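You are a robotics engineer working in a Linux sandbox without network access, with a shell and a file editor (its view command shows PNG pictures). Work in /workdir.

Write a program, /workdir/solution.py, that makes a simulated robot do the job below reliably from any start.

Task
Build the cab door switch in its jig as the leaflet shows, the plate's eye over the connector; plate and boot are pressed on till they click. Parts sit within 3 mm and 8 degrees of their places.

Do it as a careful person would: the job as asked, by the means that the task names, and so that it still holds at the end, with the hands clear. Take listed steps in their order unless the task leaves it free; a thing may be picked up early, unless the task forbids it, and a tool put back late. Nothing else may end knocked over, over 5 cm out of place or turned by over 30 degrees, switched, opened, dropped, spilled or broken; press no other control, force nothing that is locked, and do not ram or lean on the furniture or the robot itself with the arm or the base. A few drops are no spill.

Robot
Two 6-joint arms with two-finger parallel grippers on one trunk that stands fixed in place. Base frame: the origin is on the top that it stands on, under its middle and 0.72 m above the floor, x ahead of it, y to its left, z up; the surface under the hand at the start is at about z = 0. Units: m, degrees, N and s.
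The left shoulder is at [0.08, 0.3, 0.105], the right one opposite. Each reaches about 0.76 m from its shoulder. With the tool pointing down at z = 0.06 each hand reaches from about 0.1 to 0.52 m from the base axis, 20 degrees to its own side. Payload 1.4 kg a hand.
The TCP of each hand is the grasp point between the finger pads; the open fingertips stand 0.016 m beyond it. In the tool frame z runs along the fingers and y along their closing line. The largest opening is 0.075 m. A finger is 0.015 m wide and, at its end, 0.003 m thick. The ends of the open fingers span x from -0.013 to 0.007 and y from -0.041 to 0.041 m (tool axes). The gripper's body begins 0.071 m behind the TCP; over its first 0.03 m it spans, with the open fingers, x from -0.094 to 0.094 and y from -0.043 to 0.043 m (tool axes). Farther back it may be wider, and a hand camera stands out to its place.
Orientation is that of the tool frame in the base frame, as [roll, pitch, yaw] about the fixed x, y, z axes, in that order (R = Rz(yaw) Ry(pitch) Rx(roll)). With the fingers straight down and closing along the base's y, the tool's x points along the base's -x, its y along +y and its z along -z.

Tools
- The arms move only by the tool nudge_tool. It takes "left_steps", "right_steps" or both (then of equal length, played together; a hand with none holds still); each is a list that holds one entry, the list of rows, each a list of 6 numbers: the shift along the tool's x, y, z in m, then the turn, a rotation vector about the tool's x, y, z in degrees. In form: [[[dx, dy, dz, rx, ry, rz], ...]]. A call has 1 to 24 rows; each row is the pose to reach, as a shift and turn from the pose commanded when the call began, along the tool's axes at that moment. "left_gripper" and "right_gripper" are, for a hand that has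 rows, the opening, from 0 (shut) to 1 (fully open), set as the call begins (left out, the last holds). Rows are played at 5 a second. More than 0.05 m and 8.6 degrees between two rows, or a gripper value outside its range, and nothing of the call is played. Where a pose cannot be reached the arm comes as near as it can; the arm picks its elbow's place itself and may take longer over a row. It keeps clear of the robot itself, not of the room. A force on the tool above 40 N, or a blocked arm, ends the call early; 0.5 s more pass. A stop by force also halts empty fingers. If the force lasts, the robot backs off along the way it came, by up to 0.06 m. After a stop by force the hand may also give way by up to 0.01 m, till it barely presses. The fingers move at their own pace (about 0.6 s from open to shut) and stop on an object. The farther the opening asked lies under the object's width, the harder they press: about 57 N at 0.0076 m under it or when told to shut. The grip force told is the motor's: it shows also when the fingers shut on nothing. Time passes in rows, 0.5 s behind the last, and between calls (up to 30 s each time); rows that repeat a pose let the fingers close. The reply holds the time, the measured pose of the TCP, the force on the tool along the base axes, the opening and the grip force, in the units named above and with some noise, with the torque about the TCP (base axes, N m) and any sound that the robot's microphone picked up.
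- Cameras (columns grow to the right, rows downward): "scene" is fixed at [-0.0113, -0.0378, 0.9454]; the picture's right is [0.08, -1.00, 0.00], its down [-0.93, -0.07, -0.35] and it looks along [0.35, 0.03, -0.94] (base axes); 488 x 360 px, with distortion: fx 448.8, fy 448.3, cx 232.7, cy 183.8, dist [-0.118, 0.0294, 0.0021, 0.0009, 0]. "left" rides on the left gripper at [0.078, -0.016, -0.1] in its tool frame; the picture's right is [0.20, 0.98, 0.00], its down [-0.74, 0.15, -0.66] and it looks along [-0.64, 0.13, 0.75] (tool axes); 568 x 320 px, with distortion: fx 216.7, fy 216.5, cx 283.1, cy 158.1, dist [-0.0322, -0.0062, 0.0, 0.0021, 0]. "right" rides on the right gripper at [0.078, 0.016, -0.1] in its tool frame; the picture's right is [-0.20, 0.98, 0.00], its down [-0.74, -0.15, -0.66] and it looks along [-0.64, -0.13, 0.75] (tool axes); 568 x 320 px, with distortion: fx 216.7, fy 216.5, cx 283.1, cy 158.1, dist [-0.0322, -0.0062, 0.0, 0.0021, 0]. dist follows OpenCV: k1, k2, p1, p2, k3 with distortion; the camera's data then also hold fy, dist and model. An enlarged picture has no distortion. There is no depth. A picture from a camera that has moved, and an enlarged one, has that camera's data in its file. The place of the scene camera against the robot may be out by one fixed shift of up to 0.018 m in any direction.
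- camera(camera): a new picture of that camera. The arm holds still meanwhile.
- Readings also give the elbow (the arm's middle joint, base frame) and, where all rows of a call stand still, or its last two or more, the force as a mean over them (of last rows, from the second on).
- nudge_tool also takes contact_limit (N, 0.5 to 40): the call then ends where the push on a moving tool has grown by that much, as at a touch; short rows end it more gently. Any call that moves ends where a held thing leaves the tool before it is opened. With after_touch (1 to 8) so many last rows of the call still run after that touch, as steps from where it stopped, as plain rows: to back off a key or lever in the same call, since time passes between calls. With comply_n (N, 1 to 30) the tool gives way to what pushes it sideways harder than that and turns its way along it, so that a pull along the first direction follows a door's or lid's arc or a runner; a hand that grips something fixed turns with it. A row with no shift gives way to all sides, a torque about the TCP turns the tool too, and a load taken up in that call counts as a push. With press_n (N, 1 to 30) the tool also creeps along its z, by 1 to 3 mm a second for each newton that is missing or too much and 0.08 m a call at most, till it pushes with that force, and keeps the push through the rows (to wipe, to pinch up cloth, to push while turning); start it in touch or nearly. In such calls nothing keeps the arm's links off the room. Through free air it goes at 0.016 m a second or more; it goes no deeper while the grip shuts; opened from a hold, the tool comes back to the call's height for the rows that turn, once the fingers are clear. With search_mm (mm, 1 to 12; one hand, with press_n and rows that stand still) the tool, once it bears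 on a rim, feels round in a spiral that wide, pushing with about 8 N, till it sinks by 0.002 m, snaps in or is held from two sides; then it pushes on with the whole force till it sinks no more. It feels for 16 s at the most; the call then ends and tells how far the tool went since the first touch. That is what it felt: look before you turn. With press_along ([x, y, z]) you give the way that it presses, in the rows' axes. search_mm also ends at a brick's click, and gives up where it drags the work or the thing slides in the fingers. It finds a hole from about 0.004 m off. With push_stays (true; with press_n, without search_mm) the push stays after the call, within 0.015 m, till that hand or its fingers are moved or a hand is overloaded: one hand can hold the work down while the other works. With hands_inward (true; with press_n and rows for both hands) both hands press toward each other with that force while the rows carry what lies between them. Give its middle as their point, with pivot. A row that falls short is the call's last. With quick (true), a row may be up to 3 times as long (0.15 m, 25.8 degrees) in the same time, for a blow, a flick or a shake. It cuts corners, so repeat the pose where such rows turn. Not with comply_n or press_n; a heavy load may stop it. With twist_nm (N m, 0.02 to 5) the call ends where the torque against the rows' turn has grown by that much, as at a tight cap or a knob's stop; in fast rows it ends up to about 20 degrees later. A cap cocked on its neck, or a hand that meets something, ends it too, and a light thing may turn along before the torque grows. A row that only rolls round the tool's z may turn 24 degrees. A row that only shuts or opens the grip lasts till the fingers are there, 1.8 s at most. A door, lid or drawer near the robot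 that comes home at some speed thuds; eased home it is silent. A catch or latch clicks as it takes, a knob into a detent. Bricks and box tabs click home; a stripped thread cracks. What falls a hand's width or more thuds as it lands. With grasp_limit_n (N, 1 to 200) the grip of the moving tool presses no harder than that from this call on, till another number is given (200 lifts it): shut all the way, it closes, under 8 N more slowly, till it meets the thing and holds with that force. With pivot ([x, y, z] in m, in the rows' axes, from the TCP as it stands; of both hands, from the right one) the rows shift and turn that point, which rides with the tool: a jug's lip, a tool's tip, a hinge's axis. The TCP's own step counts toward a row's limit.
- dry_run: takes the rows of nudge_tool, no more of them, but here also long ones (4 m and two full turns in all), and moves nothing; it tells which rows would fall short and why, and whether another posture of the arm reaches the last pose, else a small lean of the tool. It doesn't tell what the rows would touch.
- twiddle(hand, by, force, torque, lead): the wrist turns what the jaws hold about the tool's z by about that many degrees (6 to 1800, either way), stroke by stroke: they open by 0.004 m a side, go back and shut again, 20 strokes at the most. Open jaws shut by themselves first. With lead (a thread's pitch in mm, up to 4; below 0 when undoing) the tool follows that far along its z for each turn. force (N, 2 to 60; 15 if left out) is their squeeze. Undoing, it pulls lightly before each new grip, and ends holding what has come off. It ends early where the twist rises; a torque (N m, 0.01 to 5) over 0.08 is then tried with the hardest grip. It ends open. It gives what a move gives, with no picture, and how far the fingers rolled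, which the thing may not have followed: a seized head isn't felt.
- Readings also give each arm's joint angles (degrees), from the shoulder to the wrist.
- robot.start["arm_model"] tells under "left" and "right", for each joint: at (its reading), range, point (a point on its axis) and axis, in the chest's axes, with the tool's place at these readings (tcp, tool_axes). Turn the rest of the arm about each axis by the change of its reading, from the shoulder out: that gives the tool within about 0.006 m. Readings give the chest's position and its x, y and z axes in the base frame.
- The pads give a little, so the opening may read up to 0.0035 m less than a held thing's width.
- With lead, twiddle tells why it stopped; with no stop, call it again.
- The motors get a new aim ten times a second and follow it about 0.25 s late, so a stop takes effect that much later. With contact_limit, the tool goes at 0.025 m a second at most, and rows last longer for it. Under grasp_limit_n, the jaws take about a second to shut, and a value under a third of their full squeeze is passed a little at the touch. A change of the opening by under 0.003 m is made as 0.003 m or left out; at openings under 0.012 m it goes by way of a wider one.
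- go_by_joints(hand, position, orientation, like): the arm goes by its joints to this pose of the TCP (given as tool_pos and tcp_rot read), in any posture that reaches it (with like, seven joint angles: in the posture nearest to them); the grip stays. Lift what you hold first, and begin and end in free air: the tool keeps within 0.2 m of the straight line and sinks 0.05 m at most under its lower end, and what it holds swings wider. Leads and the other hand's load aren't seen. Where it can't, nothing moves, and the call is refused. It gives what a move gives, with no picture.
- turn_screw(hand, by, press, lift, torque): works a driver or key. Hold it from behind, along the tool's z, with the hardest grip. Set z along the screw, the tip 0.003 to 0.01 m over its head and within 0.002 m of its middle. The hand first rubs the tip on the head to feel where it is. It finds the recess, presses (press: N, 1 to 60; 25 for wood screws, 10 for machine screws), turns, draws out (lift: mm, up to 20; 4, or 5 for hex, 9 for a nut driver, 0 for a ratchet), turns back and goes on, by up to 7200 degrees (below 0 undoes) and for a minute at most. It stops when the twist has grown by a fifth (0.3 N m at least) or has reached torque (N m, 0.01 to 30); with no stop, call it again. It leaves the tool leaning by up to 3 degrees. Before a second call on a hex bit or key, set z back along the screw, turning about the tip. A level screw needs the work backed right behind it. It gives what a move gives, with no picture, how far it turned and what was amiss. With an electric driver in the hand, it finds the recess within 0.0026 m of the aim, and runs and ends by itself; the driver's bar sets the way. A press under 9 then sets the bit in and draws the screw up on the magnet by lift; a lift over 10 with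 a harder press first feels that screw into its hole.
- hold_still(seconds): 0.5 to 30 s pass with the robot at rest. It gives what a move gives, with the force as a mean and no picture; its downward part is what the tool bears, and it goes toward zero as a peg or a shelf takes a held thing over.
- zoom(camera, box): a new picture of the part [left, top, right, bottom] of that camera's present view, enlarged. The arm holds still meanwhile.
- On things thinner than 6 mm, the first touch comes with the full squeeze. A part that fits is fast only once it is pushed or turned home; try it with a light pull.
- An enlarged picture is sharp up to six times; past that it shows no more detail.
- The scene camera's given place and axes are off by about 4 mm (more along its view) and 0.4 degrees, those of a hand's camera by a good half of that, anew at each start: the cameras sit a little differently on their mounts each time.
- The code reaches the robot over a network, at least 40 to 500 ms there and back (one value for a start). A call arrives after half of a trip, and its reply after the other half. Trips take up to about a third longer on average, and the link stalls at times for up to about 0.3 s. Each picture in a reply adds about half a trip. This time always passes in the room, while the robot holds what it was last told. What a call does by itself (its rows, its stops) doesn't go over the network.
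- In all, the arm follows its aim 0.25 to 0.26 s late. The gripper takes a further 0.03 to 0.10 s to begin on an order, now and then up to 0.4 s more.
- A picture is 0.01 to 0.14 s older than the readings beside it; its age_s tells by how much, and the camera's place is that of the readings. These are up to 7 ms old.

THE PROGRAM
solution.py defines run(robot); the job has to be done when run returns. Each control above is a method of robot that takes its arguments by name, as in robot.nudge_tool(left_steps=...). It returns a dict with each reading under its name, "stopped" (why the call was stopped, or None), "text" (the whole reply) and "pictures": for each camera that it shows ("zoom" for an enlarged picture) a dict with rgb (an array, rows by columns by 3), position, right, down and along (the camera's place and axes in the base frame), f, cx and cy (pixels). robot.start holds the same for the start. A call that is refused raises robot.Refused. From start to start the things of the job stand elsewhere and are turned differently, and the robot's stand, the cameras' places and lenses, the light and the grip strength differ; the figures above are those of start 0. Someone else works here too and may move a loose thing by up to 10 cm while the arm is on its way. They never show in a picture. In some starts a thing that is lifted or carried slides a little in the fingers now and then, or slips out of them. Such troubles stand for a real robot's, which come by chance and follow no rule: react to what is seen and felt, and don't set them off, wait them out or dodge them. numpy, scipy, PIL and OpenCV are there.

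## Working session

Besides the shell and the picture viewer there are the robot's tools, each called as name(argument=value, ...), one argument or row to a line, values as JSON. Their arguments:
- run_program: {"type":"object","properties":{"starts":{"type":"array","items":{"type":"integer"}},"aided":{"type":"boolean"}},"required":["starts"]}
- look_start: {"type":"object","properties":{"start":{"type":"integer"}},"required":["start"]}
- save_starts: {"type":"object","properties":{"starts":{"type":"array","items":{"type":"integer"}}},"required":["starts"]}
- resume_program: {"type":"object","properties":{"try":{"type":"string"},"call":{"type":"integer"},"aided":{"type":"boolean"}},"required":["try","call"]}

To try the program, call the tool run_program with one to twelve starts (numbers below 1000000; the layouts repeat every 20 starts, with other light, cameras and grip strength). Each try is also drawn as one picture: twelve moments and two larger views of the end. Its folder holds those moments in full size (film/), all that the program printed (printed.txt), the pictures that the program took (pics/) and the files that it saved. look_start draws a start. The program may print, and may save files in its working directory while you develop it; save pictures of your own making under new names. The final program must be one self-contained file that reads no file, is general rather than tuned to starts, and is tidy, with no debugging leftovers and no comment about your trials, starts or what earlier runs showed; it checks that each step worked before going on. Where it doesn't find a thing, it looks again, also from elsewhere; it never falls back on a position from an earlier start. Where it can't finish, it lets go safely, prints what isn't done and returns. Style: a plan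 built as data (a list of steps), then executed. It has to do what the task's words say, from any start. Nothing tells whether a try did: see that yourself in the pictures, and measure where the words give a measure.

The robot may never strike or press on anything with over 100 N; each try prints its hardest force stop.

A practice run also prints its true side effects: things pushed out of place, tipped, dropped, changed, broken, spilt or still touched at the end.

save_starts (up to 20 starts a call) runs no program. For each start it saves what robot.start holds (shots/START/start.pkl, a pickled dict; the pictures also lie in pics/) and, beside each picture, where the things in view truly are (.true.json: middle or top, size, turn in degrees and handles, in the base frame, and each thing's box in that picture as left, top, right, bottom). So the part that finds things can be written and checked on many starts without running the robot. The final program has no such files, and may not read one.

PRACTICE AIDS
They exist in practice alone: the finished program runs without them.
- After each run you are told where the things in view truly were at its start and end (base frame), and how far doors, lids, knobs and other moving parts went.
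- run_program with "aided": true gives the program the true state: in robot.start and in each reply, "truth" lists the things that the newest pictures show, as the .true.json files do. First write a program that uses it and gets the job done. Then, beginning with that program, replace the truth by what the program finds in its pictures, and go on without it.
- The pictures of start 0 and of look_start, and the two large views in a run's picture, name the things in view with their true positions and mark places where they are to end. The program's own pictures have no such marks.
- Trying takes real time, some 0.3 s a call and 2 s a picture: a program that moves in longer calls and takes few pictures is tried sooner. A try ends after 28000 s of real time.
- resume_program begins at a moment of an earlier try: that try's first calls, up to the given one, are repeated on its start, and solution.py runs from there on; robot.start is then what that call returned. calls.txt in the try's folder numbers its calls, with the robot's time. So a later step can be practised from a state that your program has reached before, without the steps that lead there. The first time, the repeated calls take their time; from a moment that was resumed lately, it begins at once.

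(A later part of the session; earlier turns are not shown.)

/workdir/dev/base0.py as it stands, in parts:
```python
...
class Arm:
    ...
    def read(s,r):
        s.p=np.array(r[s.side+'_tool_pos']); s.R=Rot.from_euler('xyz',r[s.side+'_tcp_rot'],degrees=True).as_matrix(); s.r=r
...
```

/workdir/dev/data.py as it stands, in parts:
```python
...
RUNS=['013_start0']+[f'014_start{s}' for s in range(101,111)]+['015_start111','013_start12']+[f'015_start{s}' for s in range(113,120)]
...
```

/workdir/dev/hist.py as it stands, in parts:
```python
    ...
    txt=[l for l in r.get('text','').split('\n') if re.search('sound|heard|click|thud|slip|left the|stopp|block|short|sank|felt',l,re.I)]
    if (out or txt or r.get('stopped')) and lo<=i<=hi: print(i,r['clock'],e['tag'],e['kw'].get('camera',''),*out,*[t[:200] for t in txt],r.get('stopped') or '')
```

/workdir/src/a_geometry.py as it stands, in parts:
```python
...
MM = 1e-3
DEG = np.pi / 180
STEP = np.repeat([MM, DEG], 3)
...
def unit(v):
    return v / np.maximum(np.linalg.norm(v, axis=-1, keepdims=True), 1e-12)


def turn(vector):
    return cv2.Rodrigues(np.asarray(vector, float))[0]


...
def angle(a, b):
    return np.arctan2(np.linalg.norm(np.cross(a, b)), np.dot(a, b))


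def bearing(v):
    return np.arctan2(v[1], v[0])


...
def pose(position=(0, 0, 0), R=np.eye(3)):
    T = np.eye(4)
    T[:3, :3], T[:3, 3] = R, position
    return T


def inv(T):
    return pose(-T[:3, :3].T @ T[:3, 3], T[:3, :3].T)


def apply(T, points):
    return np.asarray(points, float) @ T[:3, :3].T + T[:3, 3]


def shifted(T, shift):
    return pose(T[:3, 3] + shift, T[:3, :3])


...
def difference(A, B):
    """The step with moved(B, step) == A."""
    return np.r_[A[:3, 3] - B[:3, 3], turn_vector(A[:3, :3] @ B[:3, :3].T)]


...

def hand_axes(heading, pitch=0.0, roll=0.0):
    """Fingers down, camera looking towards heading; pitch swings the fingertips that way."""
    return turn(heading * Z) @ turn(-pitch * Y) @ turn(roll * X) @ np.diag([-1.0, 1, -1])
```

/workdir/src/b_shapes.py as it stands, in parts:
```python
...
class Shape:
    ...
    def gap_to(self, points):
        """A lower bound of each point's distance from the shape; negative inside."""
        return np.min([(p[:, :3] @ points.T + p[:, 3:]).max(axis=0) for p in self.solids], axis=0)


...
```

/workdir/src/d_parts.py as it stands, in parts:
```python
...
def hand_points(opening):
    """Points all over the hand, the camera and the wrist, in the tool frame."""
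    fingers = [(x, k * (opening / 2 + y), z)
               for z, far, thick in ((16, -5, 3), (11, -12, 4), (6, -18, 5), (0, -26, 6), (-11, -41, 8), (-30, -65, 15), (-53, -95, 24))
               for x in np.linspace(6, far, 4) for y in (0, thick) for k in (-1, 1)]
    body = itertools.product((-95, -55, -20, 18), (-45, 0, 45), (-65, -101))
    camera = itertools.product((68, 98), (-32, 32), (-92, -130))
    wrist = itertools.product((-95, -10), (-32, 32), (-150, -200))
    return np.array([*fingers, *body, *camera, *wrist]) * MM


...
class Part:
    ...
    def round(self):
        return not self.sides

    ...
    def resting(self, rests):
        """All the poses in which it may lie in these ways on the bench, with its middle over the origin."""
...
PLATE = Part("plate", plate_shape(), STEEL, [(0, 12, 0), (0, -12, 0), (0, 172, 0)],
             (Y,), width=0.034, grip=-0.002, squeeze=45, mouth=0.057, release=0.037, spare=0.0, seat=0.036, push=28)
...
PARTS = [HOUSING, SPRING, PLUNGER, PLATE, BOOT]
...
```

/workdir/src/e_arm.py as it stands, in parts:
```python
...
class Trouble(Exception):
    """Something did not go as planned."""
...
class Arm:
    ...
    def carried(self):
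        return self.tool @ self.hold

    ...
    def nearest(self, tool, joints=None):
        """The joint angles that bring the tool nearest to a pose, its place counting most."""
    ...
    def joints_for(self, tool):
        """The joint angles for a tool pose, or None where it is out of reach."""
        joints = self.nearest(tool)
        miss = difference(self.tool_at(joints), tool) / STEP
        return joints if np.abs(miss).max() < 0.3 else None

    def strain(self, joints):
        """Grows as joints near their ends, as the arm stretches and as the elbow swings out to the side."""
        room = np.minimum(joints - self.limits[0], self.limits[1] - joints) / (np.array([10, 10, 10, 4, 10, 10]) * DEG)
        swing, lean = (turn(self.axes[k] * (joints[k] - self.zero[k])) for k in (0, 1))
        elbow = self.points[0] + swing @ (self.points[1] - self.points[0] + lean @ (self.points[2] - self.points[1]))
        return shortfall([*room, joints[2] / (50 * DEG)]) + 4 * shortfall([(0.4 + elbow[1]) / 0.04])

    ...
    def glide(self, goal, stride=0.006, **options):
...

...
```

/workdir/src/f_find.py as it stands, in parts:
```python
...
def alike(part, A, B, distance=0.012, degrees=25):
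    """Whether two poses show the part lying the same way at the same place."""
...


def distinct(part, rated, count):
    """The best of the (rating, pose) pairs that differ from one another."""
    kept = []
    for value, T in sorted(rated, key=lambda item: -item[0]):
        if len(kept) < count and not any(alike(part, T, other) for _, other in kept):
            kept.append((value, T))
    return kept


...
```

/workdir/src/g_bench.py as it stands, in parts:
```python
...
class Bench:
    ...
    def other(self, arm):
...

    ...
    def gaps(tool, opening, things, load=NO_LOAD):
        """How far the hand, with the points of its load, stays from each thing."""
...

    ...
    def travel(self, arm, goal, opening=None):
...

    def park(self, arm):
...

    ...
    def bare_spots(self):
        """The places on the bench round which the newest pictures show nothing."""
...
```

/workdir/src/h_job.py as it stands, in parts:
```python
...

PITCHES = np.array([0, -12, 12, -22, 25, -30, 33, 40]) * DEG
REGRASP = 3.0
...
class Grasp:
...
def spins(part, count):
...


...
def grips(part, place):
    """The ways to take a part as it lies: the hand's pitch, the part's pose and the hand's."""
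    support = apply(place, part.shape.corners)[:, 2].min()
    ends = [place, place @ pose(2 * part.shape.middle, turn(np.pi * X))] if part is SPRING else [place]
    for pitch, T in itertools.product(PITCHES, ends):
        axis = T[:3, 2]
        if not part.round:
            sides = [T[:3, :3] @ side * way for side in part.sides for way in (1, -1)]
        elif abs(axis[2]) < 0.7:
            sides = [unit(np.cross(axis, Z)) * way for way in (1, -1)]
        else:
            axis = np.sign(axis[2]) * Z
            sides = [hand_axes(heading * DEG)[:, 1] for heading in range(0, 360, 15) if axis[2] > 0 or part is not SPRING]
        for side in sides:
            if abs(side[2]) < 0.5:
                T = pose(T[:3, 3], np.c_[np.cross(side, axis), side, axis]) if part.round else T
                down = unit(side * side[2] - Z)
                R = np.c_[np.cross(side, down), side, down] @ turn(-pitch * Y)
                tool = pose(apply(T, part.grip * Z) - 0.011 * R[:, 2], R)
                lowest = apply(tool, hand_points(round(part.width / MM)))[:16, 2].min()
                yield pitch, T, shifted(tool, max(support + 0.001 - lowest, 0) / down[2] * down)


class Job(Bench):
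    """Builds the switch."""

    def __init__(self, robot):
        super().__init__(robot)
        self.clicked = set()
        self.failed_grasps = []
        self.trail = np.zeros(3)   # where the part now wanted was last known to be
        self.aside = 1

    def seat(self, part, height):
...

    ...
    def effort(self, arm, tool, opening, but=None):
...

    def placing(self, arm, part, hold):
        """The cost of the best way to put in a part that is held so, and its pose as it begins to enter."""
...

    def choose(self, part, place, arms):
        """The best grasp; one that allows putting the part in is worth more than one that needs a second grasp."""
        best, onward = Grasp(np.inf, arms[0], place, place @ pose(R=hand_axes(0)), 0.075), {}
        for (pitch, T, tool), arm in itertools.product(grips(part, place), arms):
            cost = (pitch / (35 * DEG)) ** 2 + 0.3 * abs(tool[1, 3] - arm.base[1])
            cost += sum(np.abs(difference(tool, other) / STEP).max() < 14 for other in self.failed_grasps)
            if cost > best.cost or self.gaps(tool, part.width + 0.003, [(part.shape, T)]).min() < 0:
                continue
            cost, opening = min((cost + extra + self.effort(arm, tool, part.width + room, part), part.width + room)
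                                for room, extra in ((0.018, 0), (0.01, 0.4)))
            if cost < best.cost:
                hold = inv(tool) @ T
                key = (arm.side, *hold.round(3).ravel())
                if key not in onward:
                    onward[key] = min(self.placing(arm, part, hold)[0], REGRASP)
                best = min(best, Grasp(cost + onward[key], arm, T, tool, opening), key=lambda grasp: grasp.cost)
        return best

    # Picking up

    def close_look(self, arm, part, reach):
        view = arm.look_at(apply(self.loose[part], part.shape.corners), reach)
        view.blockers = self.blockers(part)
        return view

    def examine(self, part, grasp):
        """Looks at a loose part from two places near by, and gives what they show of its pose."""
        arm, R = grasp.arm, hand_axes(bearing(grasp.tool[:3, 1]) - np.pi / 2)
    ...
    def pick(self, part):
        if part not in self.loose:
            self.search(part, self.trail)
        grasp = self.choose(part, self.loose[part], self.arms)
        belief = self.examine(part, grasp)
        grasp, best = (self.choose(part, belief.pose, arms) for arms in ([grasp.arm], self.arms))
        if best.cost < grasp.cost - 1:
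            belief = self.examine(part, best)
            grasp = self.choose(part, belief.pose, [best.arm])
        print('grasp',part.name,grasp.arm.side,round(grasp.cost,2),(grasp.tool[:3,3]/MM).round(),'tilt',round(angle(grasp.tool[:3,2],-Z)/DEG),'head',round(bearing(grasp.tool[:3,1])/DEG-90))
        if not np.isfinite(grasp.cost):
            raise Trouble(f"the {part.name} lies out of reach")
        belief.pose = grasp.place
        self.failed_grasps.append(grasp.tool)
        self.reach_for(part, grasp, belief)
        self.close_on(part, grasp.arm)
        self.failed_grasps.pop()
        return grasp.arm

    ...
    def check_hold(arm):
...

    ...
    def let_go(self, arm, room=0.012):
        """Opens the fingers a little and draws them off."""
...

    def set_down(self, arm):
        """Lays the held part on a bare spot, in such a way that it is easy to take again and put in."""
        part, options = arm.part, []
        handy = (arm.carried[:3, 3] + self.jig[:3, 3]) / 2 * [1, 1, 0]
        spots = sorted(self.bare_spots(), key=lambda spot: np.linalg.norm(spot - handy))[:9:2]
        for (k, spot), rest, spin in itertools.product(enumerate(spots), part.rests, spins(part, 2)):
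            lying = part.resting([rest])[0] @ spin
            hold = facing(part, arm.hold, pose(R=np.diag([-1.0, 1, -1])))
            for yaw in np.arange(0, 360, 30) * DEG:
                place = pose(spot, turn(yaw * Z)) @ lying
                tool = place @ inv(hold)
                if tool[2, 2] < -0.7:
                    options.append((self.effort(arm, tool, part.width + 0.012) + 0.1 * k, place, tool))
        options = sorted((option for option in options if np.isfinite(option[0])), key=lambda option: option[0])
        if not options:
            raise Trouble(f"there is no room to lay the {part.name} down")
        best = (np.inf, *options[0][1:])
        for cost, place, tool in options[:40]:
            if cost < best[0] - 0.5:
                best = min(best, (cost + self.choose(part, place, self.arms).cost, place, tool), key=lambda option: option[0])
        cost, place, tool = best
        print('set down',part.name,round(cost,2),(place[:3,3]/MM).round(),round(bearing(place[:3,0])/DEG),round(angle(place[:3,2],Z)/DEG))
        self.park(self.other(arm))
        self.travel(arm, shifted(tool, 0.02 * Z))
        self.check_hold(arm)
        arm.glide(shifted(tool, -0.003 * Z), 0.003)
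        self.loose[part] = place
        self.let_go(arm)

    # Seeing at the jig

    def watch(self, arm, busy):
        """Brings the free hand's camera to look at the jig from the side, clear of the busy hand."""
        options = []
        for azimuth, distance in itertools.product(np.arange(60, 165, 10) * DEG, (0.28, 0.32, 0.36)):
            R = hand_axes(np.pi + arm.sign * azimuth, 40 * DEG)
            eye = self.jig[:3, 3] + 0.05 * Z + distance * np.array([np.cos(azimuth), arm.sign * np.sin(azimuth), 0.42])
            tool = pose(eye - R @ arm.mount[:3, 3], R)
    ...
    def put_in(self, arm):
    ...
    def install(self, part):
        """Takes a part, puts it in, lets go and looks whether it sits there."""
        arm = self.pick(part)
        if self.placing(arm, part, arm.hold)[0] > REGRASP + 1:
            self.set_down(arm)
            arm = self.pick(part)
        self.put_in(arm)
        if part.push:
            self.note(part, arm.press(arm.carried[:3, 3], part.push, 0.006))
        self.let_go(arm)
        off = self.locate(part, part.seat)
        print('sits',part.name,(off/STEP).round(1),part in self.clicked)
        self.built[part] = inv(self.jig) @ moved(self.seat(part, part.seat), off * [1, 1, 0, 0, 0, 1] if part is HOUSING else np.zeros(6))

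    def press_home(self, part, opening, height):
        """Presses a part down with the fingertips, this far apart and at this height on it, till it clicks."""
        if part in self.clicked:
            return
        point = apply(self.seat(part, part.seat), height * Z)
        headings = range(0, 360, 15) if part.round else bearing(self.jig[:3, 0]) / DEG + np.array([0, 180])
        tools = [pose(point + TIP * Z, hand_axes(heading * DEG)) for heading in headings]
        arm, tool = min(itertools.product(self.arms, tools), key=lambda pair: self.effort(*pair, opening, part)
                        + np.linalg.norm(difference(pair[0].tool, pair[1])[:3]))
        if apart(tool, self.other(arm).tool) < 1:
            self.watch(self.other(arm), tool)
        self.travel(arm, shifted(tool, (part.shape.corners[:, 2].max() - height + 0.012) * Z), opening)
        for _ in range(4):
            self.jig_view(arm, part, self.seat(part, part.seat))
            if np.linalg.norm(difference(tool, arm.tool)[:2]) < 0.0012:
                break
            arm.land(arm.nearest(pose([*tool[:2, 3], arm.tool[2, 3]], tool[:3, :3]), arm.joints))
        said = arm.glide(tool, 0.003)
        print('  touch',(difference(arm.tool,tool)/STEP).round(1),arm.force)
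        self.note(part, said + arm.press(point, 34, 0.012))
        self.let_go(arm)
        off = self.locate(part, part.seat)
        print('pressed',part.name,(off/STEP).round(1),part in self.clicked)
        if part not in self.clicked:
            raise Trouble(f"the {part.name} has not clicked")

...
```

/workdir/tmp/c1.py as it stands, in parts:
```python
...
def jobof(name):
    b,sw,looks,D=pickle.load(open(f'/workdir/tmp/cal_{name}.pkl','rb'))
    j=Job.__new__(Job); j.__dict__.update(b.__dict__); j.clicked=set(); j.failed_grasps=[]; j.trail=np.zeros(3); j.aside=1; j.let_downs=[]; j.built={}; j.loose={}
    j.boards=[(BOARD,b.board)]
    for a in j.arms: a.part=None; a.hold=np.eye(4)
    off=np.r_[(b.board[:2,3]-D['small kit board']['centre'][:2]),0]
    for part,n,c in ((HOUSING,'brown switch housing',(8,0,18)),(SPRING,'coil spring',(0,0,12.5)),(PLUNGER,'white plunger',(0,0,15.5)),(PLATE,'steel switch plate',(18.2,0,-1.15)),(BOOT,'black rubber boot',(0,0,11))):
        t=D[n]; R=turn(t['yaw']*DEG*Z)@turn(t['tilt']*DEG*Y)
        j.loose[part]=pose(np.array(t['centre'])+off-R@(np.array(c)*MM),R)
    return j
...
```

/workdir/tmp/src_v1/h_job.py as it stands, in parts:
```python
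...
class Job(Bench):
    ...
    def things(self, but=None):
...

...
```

```bash
cd /workdir && cat > dev/ed.py <<'EOF'
def sub(f,a,b):
    f='/workdir/src/'+f if '/' not in f else f
    s=open(f).read(); assert s.count(a)==1,(f,a[:60],s.count(a)); open(f,'w').write(s.replace(a,b))
def between(f,a,b,new):
    f='/workdir/src/'+f
    s=open(f).read(); assert s.count(a)==1,(f,a,s.count(a)); i=s.index(a); j=s.index(b,i) if b else len(s); open(f,'w').write(s[:i]+new+s[j:])
EOF
sed -i "s/print(i,r\['clock'\]/print(i,r.get('clock','')/" dev/hist.py
python3 - <<'EOF'
exec(open('/workdir/dev/ed.py').read())
sub('a_geometry.py','''def hand_axes(''','''def axes_along(z, y):
    """The rotation with this z axis whose y axis is as near as may be to y."""
    x = unit(np.cross(y, z))
    return np.c_[x, np.cross(unit(z), x), unit(z)]


def hand_axes(''')
sub('d_parts.py','''    camera = itertools.product((68, 98), (-32, 32), (-92, -130))
''','''    camera = [(x, y, z) for x, z in ((95, -86), (111, -104), (80, -132), (62, -114)) for y in (-37, 37)]
''')
sub('e_arm.py','np.array([10, 10, 10, 4, 10, 10]) * DEG','np.array([10, 10, 10, 4, 28, 10]) * DEG')
sub('h_job.py','PITCHES = np.array([0, -12, 12, -22, 25, -30, 33, 40]) * DEG','PITCHES = np.array([0, -12, 12, -22, 25, -29, 33, 40, 45]) * DEG')
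sub('h_job.py','''                T = pose(T[:3, 3], np.c_[np.cross(side, axis), side, axis]) if part.round else T
                down = unit(side * side[2] - Z)
                R = np.c_[np.cross(side, down), side, down] @ turn(-pitch * Y)
''','''                T = pose(T[:3, 3], axes_along(axis, side)) if part.round else T
                down = unit(side * side[2] - Z)
                R = axes_along(down, side) @ turn(-pitch * Y)
''')
sub('h_job.py','''class Job(Bench):''','''def releases(part, hold):
    """The ways to let a held part go on the bench: a cost, the pose that it settles in, and the hand's pose.

    Where the hand cannot lay the part flat, it may stand it on an edge from which it tips the right way.
    """
    corners, hand = part.shape.corners, hand_points(round(part.width / MM) + 12)
    for rest, spin, way in itertools.product(part.rests, spins(part, 2), (1, -1)):
        place = part.resting([rest])[0] @ spin
        side = way * (place @ inv(hold))[:3, 1]
        for tilt in np.arange(0, 80 if abs(side[2]) < 0.3 else 0, 3) * DEG:
            T = pose(R=turn(tilt * side)) @ place
            edge = corners[apply(T, corners)[:, 2].argmin()]
            T = shifted(T, apply(place, edge) * [1, 1, 0] - apply(T, edge))
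            lever, tool = T[:3, :3] @ (part.shape.middle - edge), T @ inv(hold)
            if tilt > 0 and lever @ np.cross(Z, side) < 0.22 * lever[2]:
                break
            heights, pitch = apply(tool, hand)[:, 2], angle(tool[:3, 2], -Z)
            if heights[:32].min() > -0.002 and heights[32:].min() > 0.004 and pitch < 66 * DEG:
                quarters = round(angle(place[:3, 2], Z) / (np.pi / 2))
                yield REGRASP * (1 + quarters) + tilt / (80 * DEG) + (pitch / (70 * DEG)) ** 2, place, tool
                break


class Job(Bench):''')
between('h_job.py','    def choose(self','    # Picking up\n','''    def prospects(self, arm, part, hold):
        """What it costs to put in a part that is held so, and what it costs to lay it down and take it anew."""
        key = (arm.side, part.name, *hold.round(3).ravel())
        if key not in self.known_prospects:
            self.known_prospects[key] = self.placing(arm, part, hold)[0], min([4 * REGRASP] + [way[0] for way in releases(part, hold)])
        return self.known_prospects[key]

    def choose(self, part, place, arms):
        """The grasp that is easiest to take and to go on from."""
        best = Grasp(np.inf, arms[0], place, place @ pose(R=hand_axes(0)), 0.075)
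        for (pitch, T, tool), arm in itertools.product(grips(part, place), arms):
            cost = (pitch / (40 * DEG)) ** 2 + 0.3 * abs(tool[1, 3] - arm.base[1])
            cost += sum(np.abs(difference(tool, other) / STEP).max() < 14 for other in self.failed_grasps)
            if cost > best.cost or self.gaps(tool, part.width + 0.003, [(part.shape, T)]).min() < 0:
                continue
            cost, opening = min((cost + extra + self.effort(arm, tool, part.width + room, part), part.width + room)
                                for room, extra in ((0.018, 0), (0.01, 0.4)))
            if cost < best.cost:
                cost += min(self.prospects(arm, part, inv(tool) @ T))
                best = min(best, Grasp(cost, arm, T, tool, opening), key=lambda grasp: grasp.cost)
        return best

    def best_release(self, arm):
        """Where to lay the held part down so that it is easy to take again and put in; also the hand's pose there."""
        part, options = arm.part, []
        handy = (arm.carried[:3, 3] + self.jig[:3, 3]) / 2 * [1, 1, 0]
        spots = sorted(self.bare_spots(), key=lambda spot: np.linalg.norm(spot - handy))[:12:3]
        ways = distinct(part, [(-cost, place, tool) for cost, place, tool in releases(part, arm.hold)], 2)
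        for (k, spot), (value, place, tool), yaw in itertools.product(enumerate(spots), ways, range(0, 360, 30)):
            at = pose(spot, turn(yaw * DEG * Z))
            if arm.joints_for(shifted(at @ tool, 0.03 * Z)) is not None:
                options.append((self.effort(arm, at @ tool, part.width + 0.012) + 0.1 * k - value, at @ place, at @ tool))
        options = sorted((option for option in options if np.isfinite(option[0])), key=lambda option: option[0])
        if not options:
            raise Trouble(f"there is no room to lay the {part.name} down")
        best = (np.inf, *options[0][1:])
        for cost, place, tool in options[:24]:
            if cost < best[0] - 0.5:
                best = min(best, (cost + self.choose(part, place, self.arms).cost, place, tool), key=lambda option: option[0])
        return best

''')
between('h_job.py','    def set_down(self','    # Seeing at the jig','''    def set_down(self, arm):
        cost, place, tool = self.best_release(arm)
        print('set down',arm.part.name,round(cost,2),(place[:3,3]/MM).round(),round(bearing(place[:3,0])/DEG),round(angle(place[:3,2],Z)/DEG),'from',round(angle((tool@arm.hold)[:3,2],Z)/DEG),'pitch',round(angle(tool[:3,2],-Z)/DEG))
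        self.park(self.other(arm))
        self.travel(arm, shifted(tool, 0.02 * Z))
        self.check_hold(arm)
        arm.glide(shifted(tool, -0.002 * Z), 0.003)
        self.loose[arm.part] = place
        self.let_go(arm)

''')
sub('h_job.py','''        self.failed_grasps = []
''','''        self.failed_grasps = []
        self.known_prospects = {}
''')
sub('h_job.py','''        belief.pose = grasp.place
''','''        belief.pose = self.loose[part] = grasp.place
''')
sub('h_job.py','''        arm = self.pick(part)
        if self.placing(arm, part, arm.hold)[0] > REGRASP + 1:
            self.set_down(arm)
            arm = self.pick(part)
        self.put_in(arm)
''','''        for _ in range(4):
            arm = self.pick(part)
            straight_in, anew = self.prospects(arm, part, arm.hold)
            if straight_in < min(anew, 2 * REGRASP) + 1.5:
                break
            self.set_down(arm)
        else:
            raise Trouble(f"no grasp was found with which the {part.name} can be put in")
        self.put_in(arm)
''')
sub('f_find.py','''    """The best of the (rating, pose) pairs that differ from one another."""
    kept = []
    for value, T in sorted(rated, key=lambda item: -item[0]):
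        if len(kept) < count and not any(alike(part, T, other) for _, other in kept):
            kept.append((value, T))
''','''    """The best of the (rating, pose, ...) items whose poses differ from one another."""
    kept = []
    for item in sorted(rated, key=lambda item: -item[0]):
        if len(kept) < count and not any(alike(part, item[1], other[1]) for other in kept):
            kept.append(item)
''')
sub('/workdir/tmp/c1.py','j.aside=1;','j.aside=1; j.known_prospects={};')
EOF
cat > tmp/c2.py <<'EOF'
__name__='x'; exec(open('/workdir/tmp/c1.py').read())
rng=np.random.default_rng(int(sys.argv[1]))
for pi in eval(sys.argv[2]):
  part=PARTS[pi]
  for rest in part.rests[(0 if part is PLATE else 1):]:
    for trial in range(int(sys.argv[3])):
        j=jobof(RUNS[rng.integers(20)]); t=time.time()
        for p in PARTS[:pi]: del j.loose[p]; j.built[p]=inv(j.jig)@j.seat(p,p.seat)
        while True:
            T=pose(j.jig[:3,3]+[rng.uniform(-.12,.1),rng.uniform(-.2,.15),0],turn(rng.uniform(0,6.3)*Z))@part.resting([rest])[0]
            if T[0,3]>0.12 and min(s.gap_to(apply(inv(U)@T,part.shape.corners)).min() for s,U in j.things(part)+j.walls)>0.01: break
        out=f'{part.name} {rest} {(T[:2,3]*1000).round()}:'
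        for k in range(5):
            j.loose[part]=T; g=j.choose(part,T,j.arms)
            if not np.isfinite(g.cost): out+=' NOGRASP'; break
            arm=g.arm; hold=inv(g.tool)@g.place; d,a=j.prospects(arm,part,hold); del j.loose[part]
            out+=f' {arm.side[0]} p{-np.arcsin(g.tool[2,0])/DEG:.0f} c{g.cost-min(d,a):.1f}'
            if d<min(a,6)+1.5:
                tool=j.placing(arm,part,hold)[1]@inv(hold); out+=f' IN p{-np.arcsin(tool[2,0])/DEG:.0f} c{d:.1f}'; break
            arm.part,arm.hold,arm.joints=part,hold,arm.nearest(g.tool)
            try: c,T,tool=j.best_release(arm)
            except Trouble as e: out+=' NOROOM'; break
            arm.part=None
            out+=f' -> p{-np.arcsin(tool[2,0])/DEG:.0f} at{angle((tool@hold)[:3,2],Z)/DEG:.0f} rest{angle(T[:3,2],Z)/DEG:.0f} e{j.effort(arm,tool,part.width+0.012):.1f} |'
        print(out,f'{time.time()-t:.0f}s',flush=True)
EOF
export OMP_NUM_THREADS=1 OPENBLAS_NUM_THREADS=1; (timeout 550 python3 tmp/c2.py 1 0,4 3 > tmp/o1.txt 2>&1 &) ; timeout 550 python3 tmp/c2.py 2 1,2,3 6 > tmp/o2.txt 2>&1; sleep 15; cat tmp/o1.txt tmp/o2.txt
```

```text
housing (90, 0, 0) [311. -54.]: r p40 c1.1 -> p-44 at6 rest0 e0.1 | l p-0 c0.1 IN p-0 c0.1 1s
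housing (90, 0, 0) [203.   3.]: l p-12 c0.2 -> p54 at24 rest0 e0.0 | l p-0 c0.2 IN p-0 c0.1 3s
housing (90, 0, 0) [ 406. -138.]: r p-12 c0.2 -> p54 at24 rest0 e0.0 | r p12 c0.2 IN p12 c0.0 2s
housing (-90, 0, 0) [ 253. -237.]: r p-12 c0.1 -> p54 at24 rest0 e0.0 | r p-0 c0.0 IN p-0 c0.0 1s
housing (-90, 0, 0) [205. 114.]: l p-12 c0.2 -> p54 at24 rest0 e0.1 | l p-0 c0.1 IN p-0 c0.0 2s
housing (-90, 0, 0) [371. -69.]: r p-0 c0.1 -> p-0 at90 rest90 e0.0 | r p-12 c0.2 -> p54 at24 rest0 e0.0 | l p-0 c0.1 IN p-0 c0.1 5s
housing (0, -90, 0) [269.  51.]: r p12 c0.2 -> p-45 at33 rest0 e0.0 | l p-0 c0.2 IN p-0 c0.0 2s
housing (0, -90, 0) [218. -99.]: l p12 c0.2 -> p-45 at33 rest0 e0.1 | r p-0 c0.1 IN p-0 c0.1 2s
housing (0, -90, 0) [ 200. -170.]: r p-12 c0.1 -> p54 at24 rest0 e0.1 | r p-0 c0.1 IN p-0 c0.0 2s
housing (180, 0, 0) [ 334. -215.]: r p25 c0.9 -> p-38 at117 rest90 e0.0 | r p12 c0.2 -> p-45 at33 rest0 e0.0 | r p-0 c0.0 IN p-0 c0.0 11s
housing (180, 0, 0) [283. -95.]: r p25 c0.9 -> p-38 at117 rest90 e0.0 | l p12 c0.2 -> p-45 at33 rest0 e0.1 | l p-0 c0.1 IN p-0 c0.1 9s
housing (180, 0, 0) [195. -12.]: l p25 c0.9 -> p-38 at117 rest90 e0.1 | r p-0 c0.1 -> p54 at36 rest0 e0.0 | l p-0 c0.1 IN p-0 c0.1 9s
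boot (0, 104, 0) [235.   5.]: r p-0 c0.1 -> p-0 at104 rest104 e0.0 | l p40 c1.1 IN p-64 c2.7 11s
boot (0, 104, 0) [139.   7.]: l p33 c0.9 -> p-38 at33 rest0 e0.1 | r p-0 c0.2 IN p-0 c0.0 4s
boot (0, 104, 0) [267.  -9.]: l p45 c1.9 IN p-59 c0.7 3s
spring (0, 90, 0) [256.  48.]: r p33 c0.8 IN p-57 c0.5 4s
spring (0, 90, 0) [ 180. -169.]: r p-22 c1.7 IN p68 c1.0 2s
spring (0, 90, 0) [351. -18.]: r p-22 c0.4 IN p68 c0.6 3s
spring (0, 90, 0) [ 156. -105.]: r p-29 c0.6 IN p61 c0.0 3s
spring (0, 90, 0) [390.  83.]: l p25 c0.5 IN p-65 c1.4 3s
spring (0, 90, 0) [137. -63.]: l p-29 c0.7 IN p61 c0.0 4s
plunger (0, 97, 0) [ 438. -214.]: r p-29 c0.7 IN p68 c0.2 1s
plunger (0, 97, 0) [ 276. -182.]: r p-29 c0.6 IN p68 c0.2 1s
plunger (0, 97, 0) [ 281. -134.]: r p-29 c0.6 IN p68 c0.2 2s
plunger (0, 97, 0) [146. 143.]: l p40 c1.9 IN p-57 c0.4 2s
plunger (0, 97, 0) [423. -88.]: l p40 c1.1 IN p-57 c0.5 2s
plunger (0, 97, 0) [218.  -4.]: r p-29 c0.7 IN p68 c0.2 2s
plate (0, 12, 0) [ 183. -153.]: r p-0 c0.2 -> p0 at12 rest12 e0.1 | l p-0 c0.4 IN p12 c0.1 2s
plate (0, 12, 0) [222. -56.]: l p-0 c0.3 IN p12 c0.1 0s
plate (0, 12, 0) [ 244. -171.]: r p12 c0.8 IN p-0 c0.1 0s
plate (0, 12, 0) [ 343. -167.]: l p25 c2.9 IN p37 c0.1 0s
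plate (0, 12, 0) [ 233. -129.]: l p-0 c0.7 IN p12 c0.0 0s
plate (0, 12, 0) [ 298. -160.]: l p25 c2.7 IN p37 c0.0 1s
plate (0, -12, 0) [ 272. -114.]: r p-0 c0.2 IN p12 c0.0 0s
plate (0, -12, 0) [ 188. -147.]: l p-0 c0.6 IN p-12 c0.1 0s
plate (0, -12, 0) [355. -79.]: r p-0 c1.2 IN p12 c0.0 0s
plate (0, -12, 0) [190.  38.]: l p-0 c0.3 IN p-12 c0.0 0s
plate (0, -12, 0) [243.   9.]: l p-0 c0.3 IN p-12 c0.1 0s
plate (0, -12, 0) [310.  79.]: l p-0 c0.2 IN p-12 c0.0 0s
plate (0, 172, 0) [121. -33.]: l p-22 c0.4 -> p-22 at172 rest172 e0.1 | r p40 c1.4 -> p-57 at75 rest12 e0.1 | l p-0 c0.3 IN p12 c0.0 9s
plate (0, 172, 0) [239. -66.]: r p40 c1.3 -> p-57 at75 rest12 e0.6 | l p-0 c0.2 IN p12 c0.0 3s
plate (0, 172, 0) [411. 117.]: l p-0 c0.1 -> p-0 at172 rest172 e0.1 | r p40 c1.3 -> p-57 at75 rest12 e0.1 | l p-0 c0.2 IN p12 c0.1 10s
plate (0, 172, 0) [145. -48.]: l p40 c1.9 -> p-57 at75 rest12 e0.2 | l p-0 c0.3 IN p12 c0.0 2s
plate (0, 172, 0) [ 417. -243.]: r p40 c2.3 -> p-57 at75 rest12 e0.0 | r p12 c0.9 IN p-0 c0.1 5s
plate (0, 172, 0) [ 374. -139.]: r p-0 c0.0 -> p-0 at172 rest172 e0.0 | l p40 c1.5 -> p-57 at75 rest12 e1.0 | l p25 c2.3 IN p37 c0.0 13s
```

```bash
cd /workdir; ls; wc -l src/*.py; cat dev/mk.sh; ls runs | tail -5
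```

```text
__pycache__
dev
pics
runs
shots
solution.py
src
start0
tmp
   95 src/a_geometry.py
  105 src/b_shapes.py
  230 src/c_fit.py
  199 src/d_parts.py
  252 src/e_arm.py
  168 src/f_find.py
  227 src/g_bench.py
  458 src/h_job.py
   44 src/i_plan.py
 1778 total
#!/bin/bash
# mk.sh [extra files]: dev build with recorder
cd /workdir; cat src/[a-y]_*.py "$@" dev/rec.py > solution.py; python3 -m py_compile solution.py && wc -l solution.py
015_start119
016_start102
016_start104
016_start110
016_start116
```

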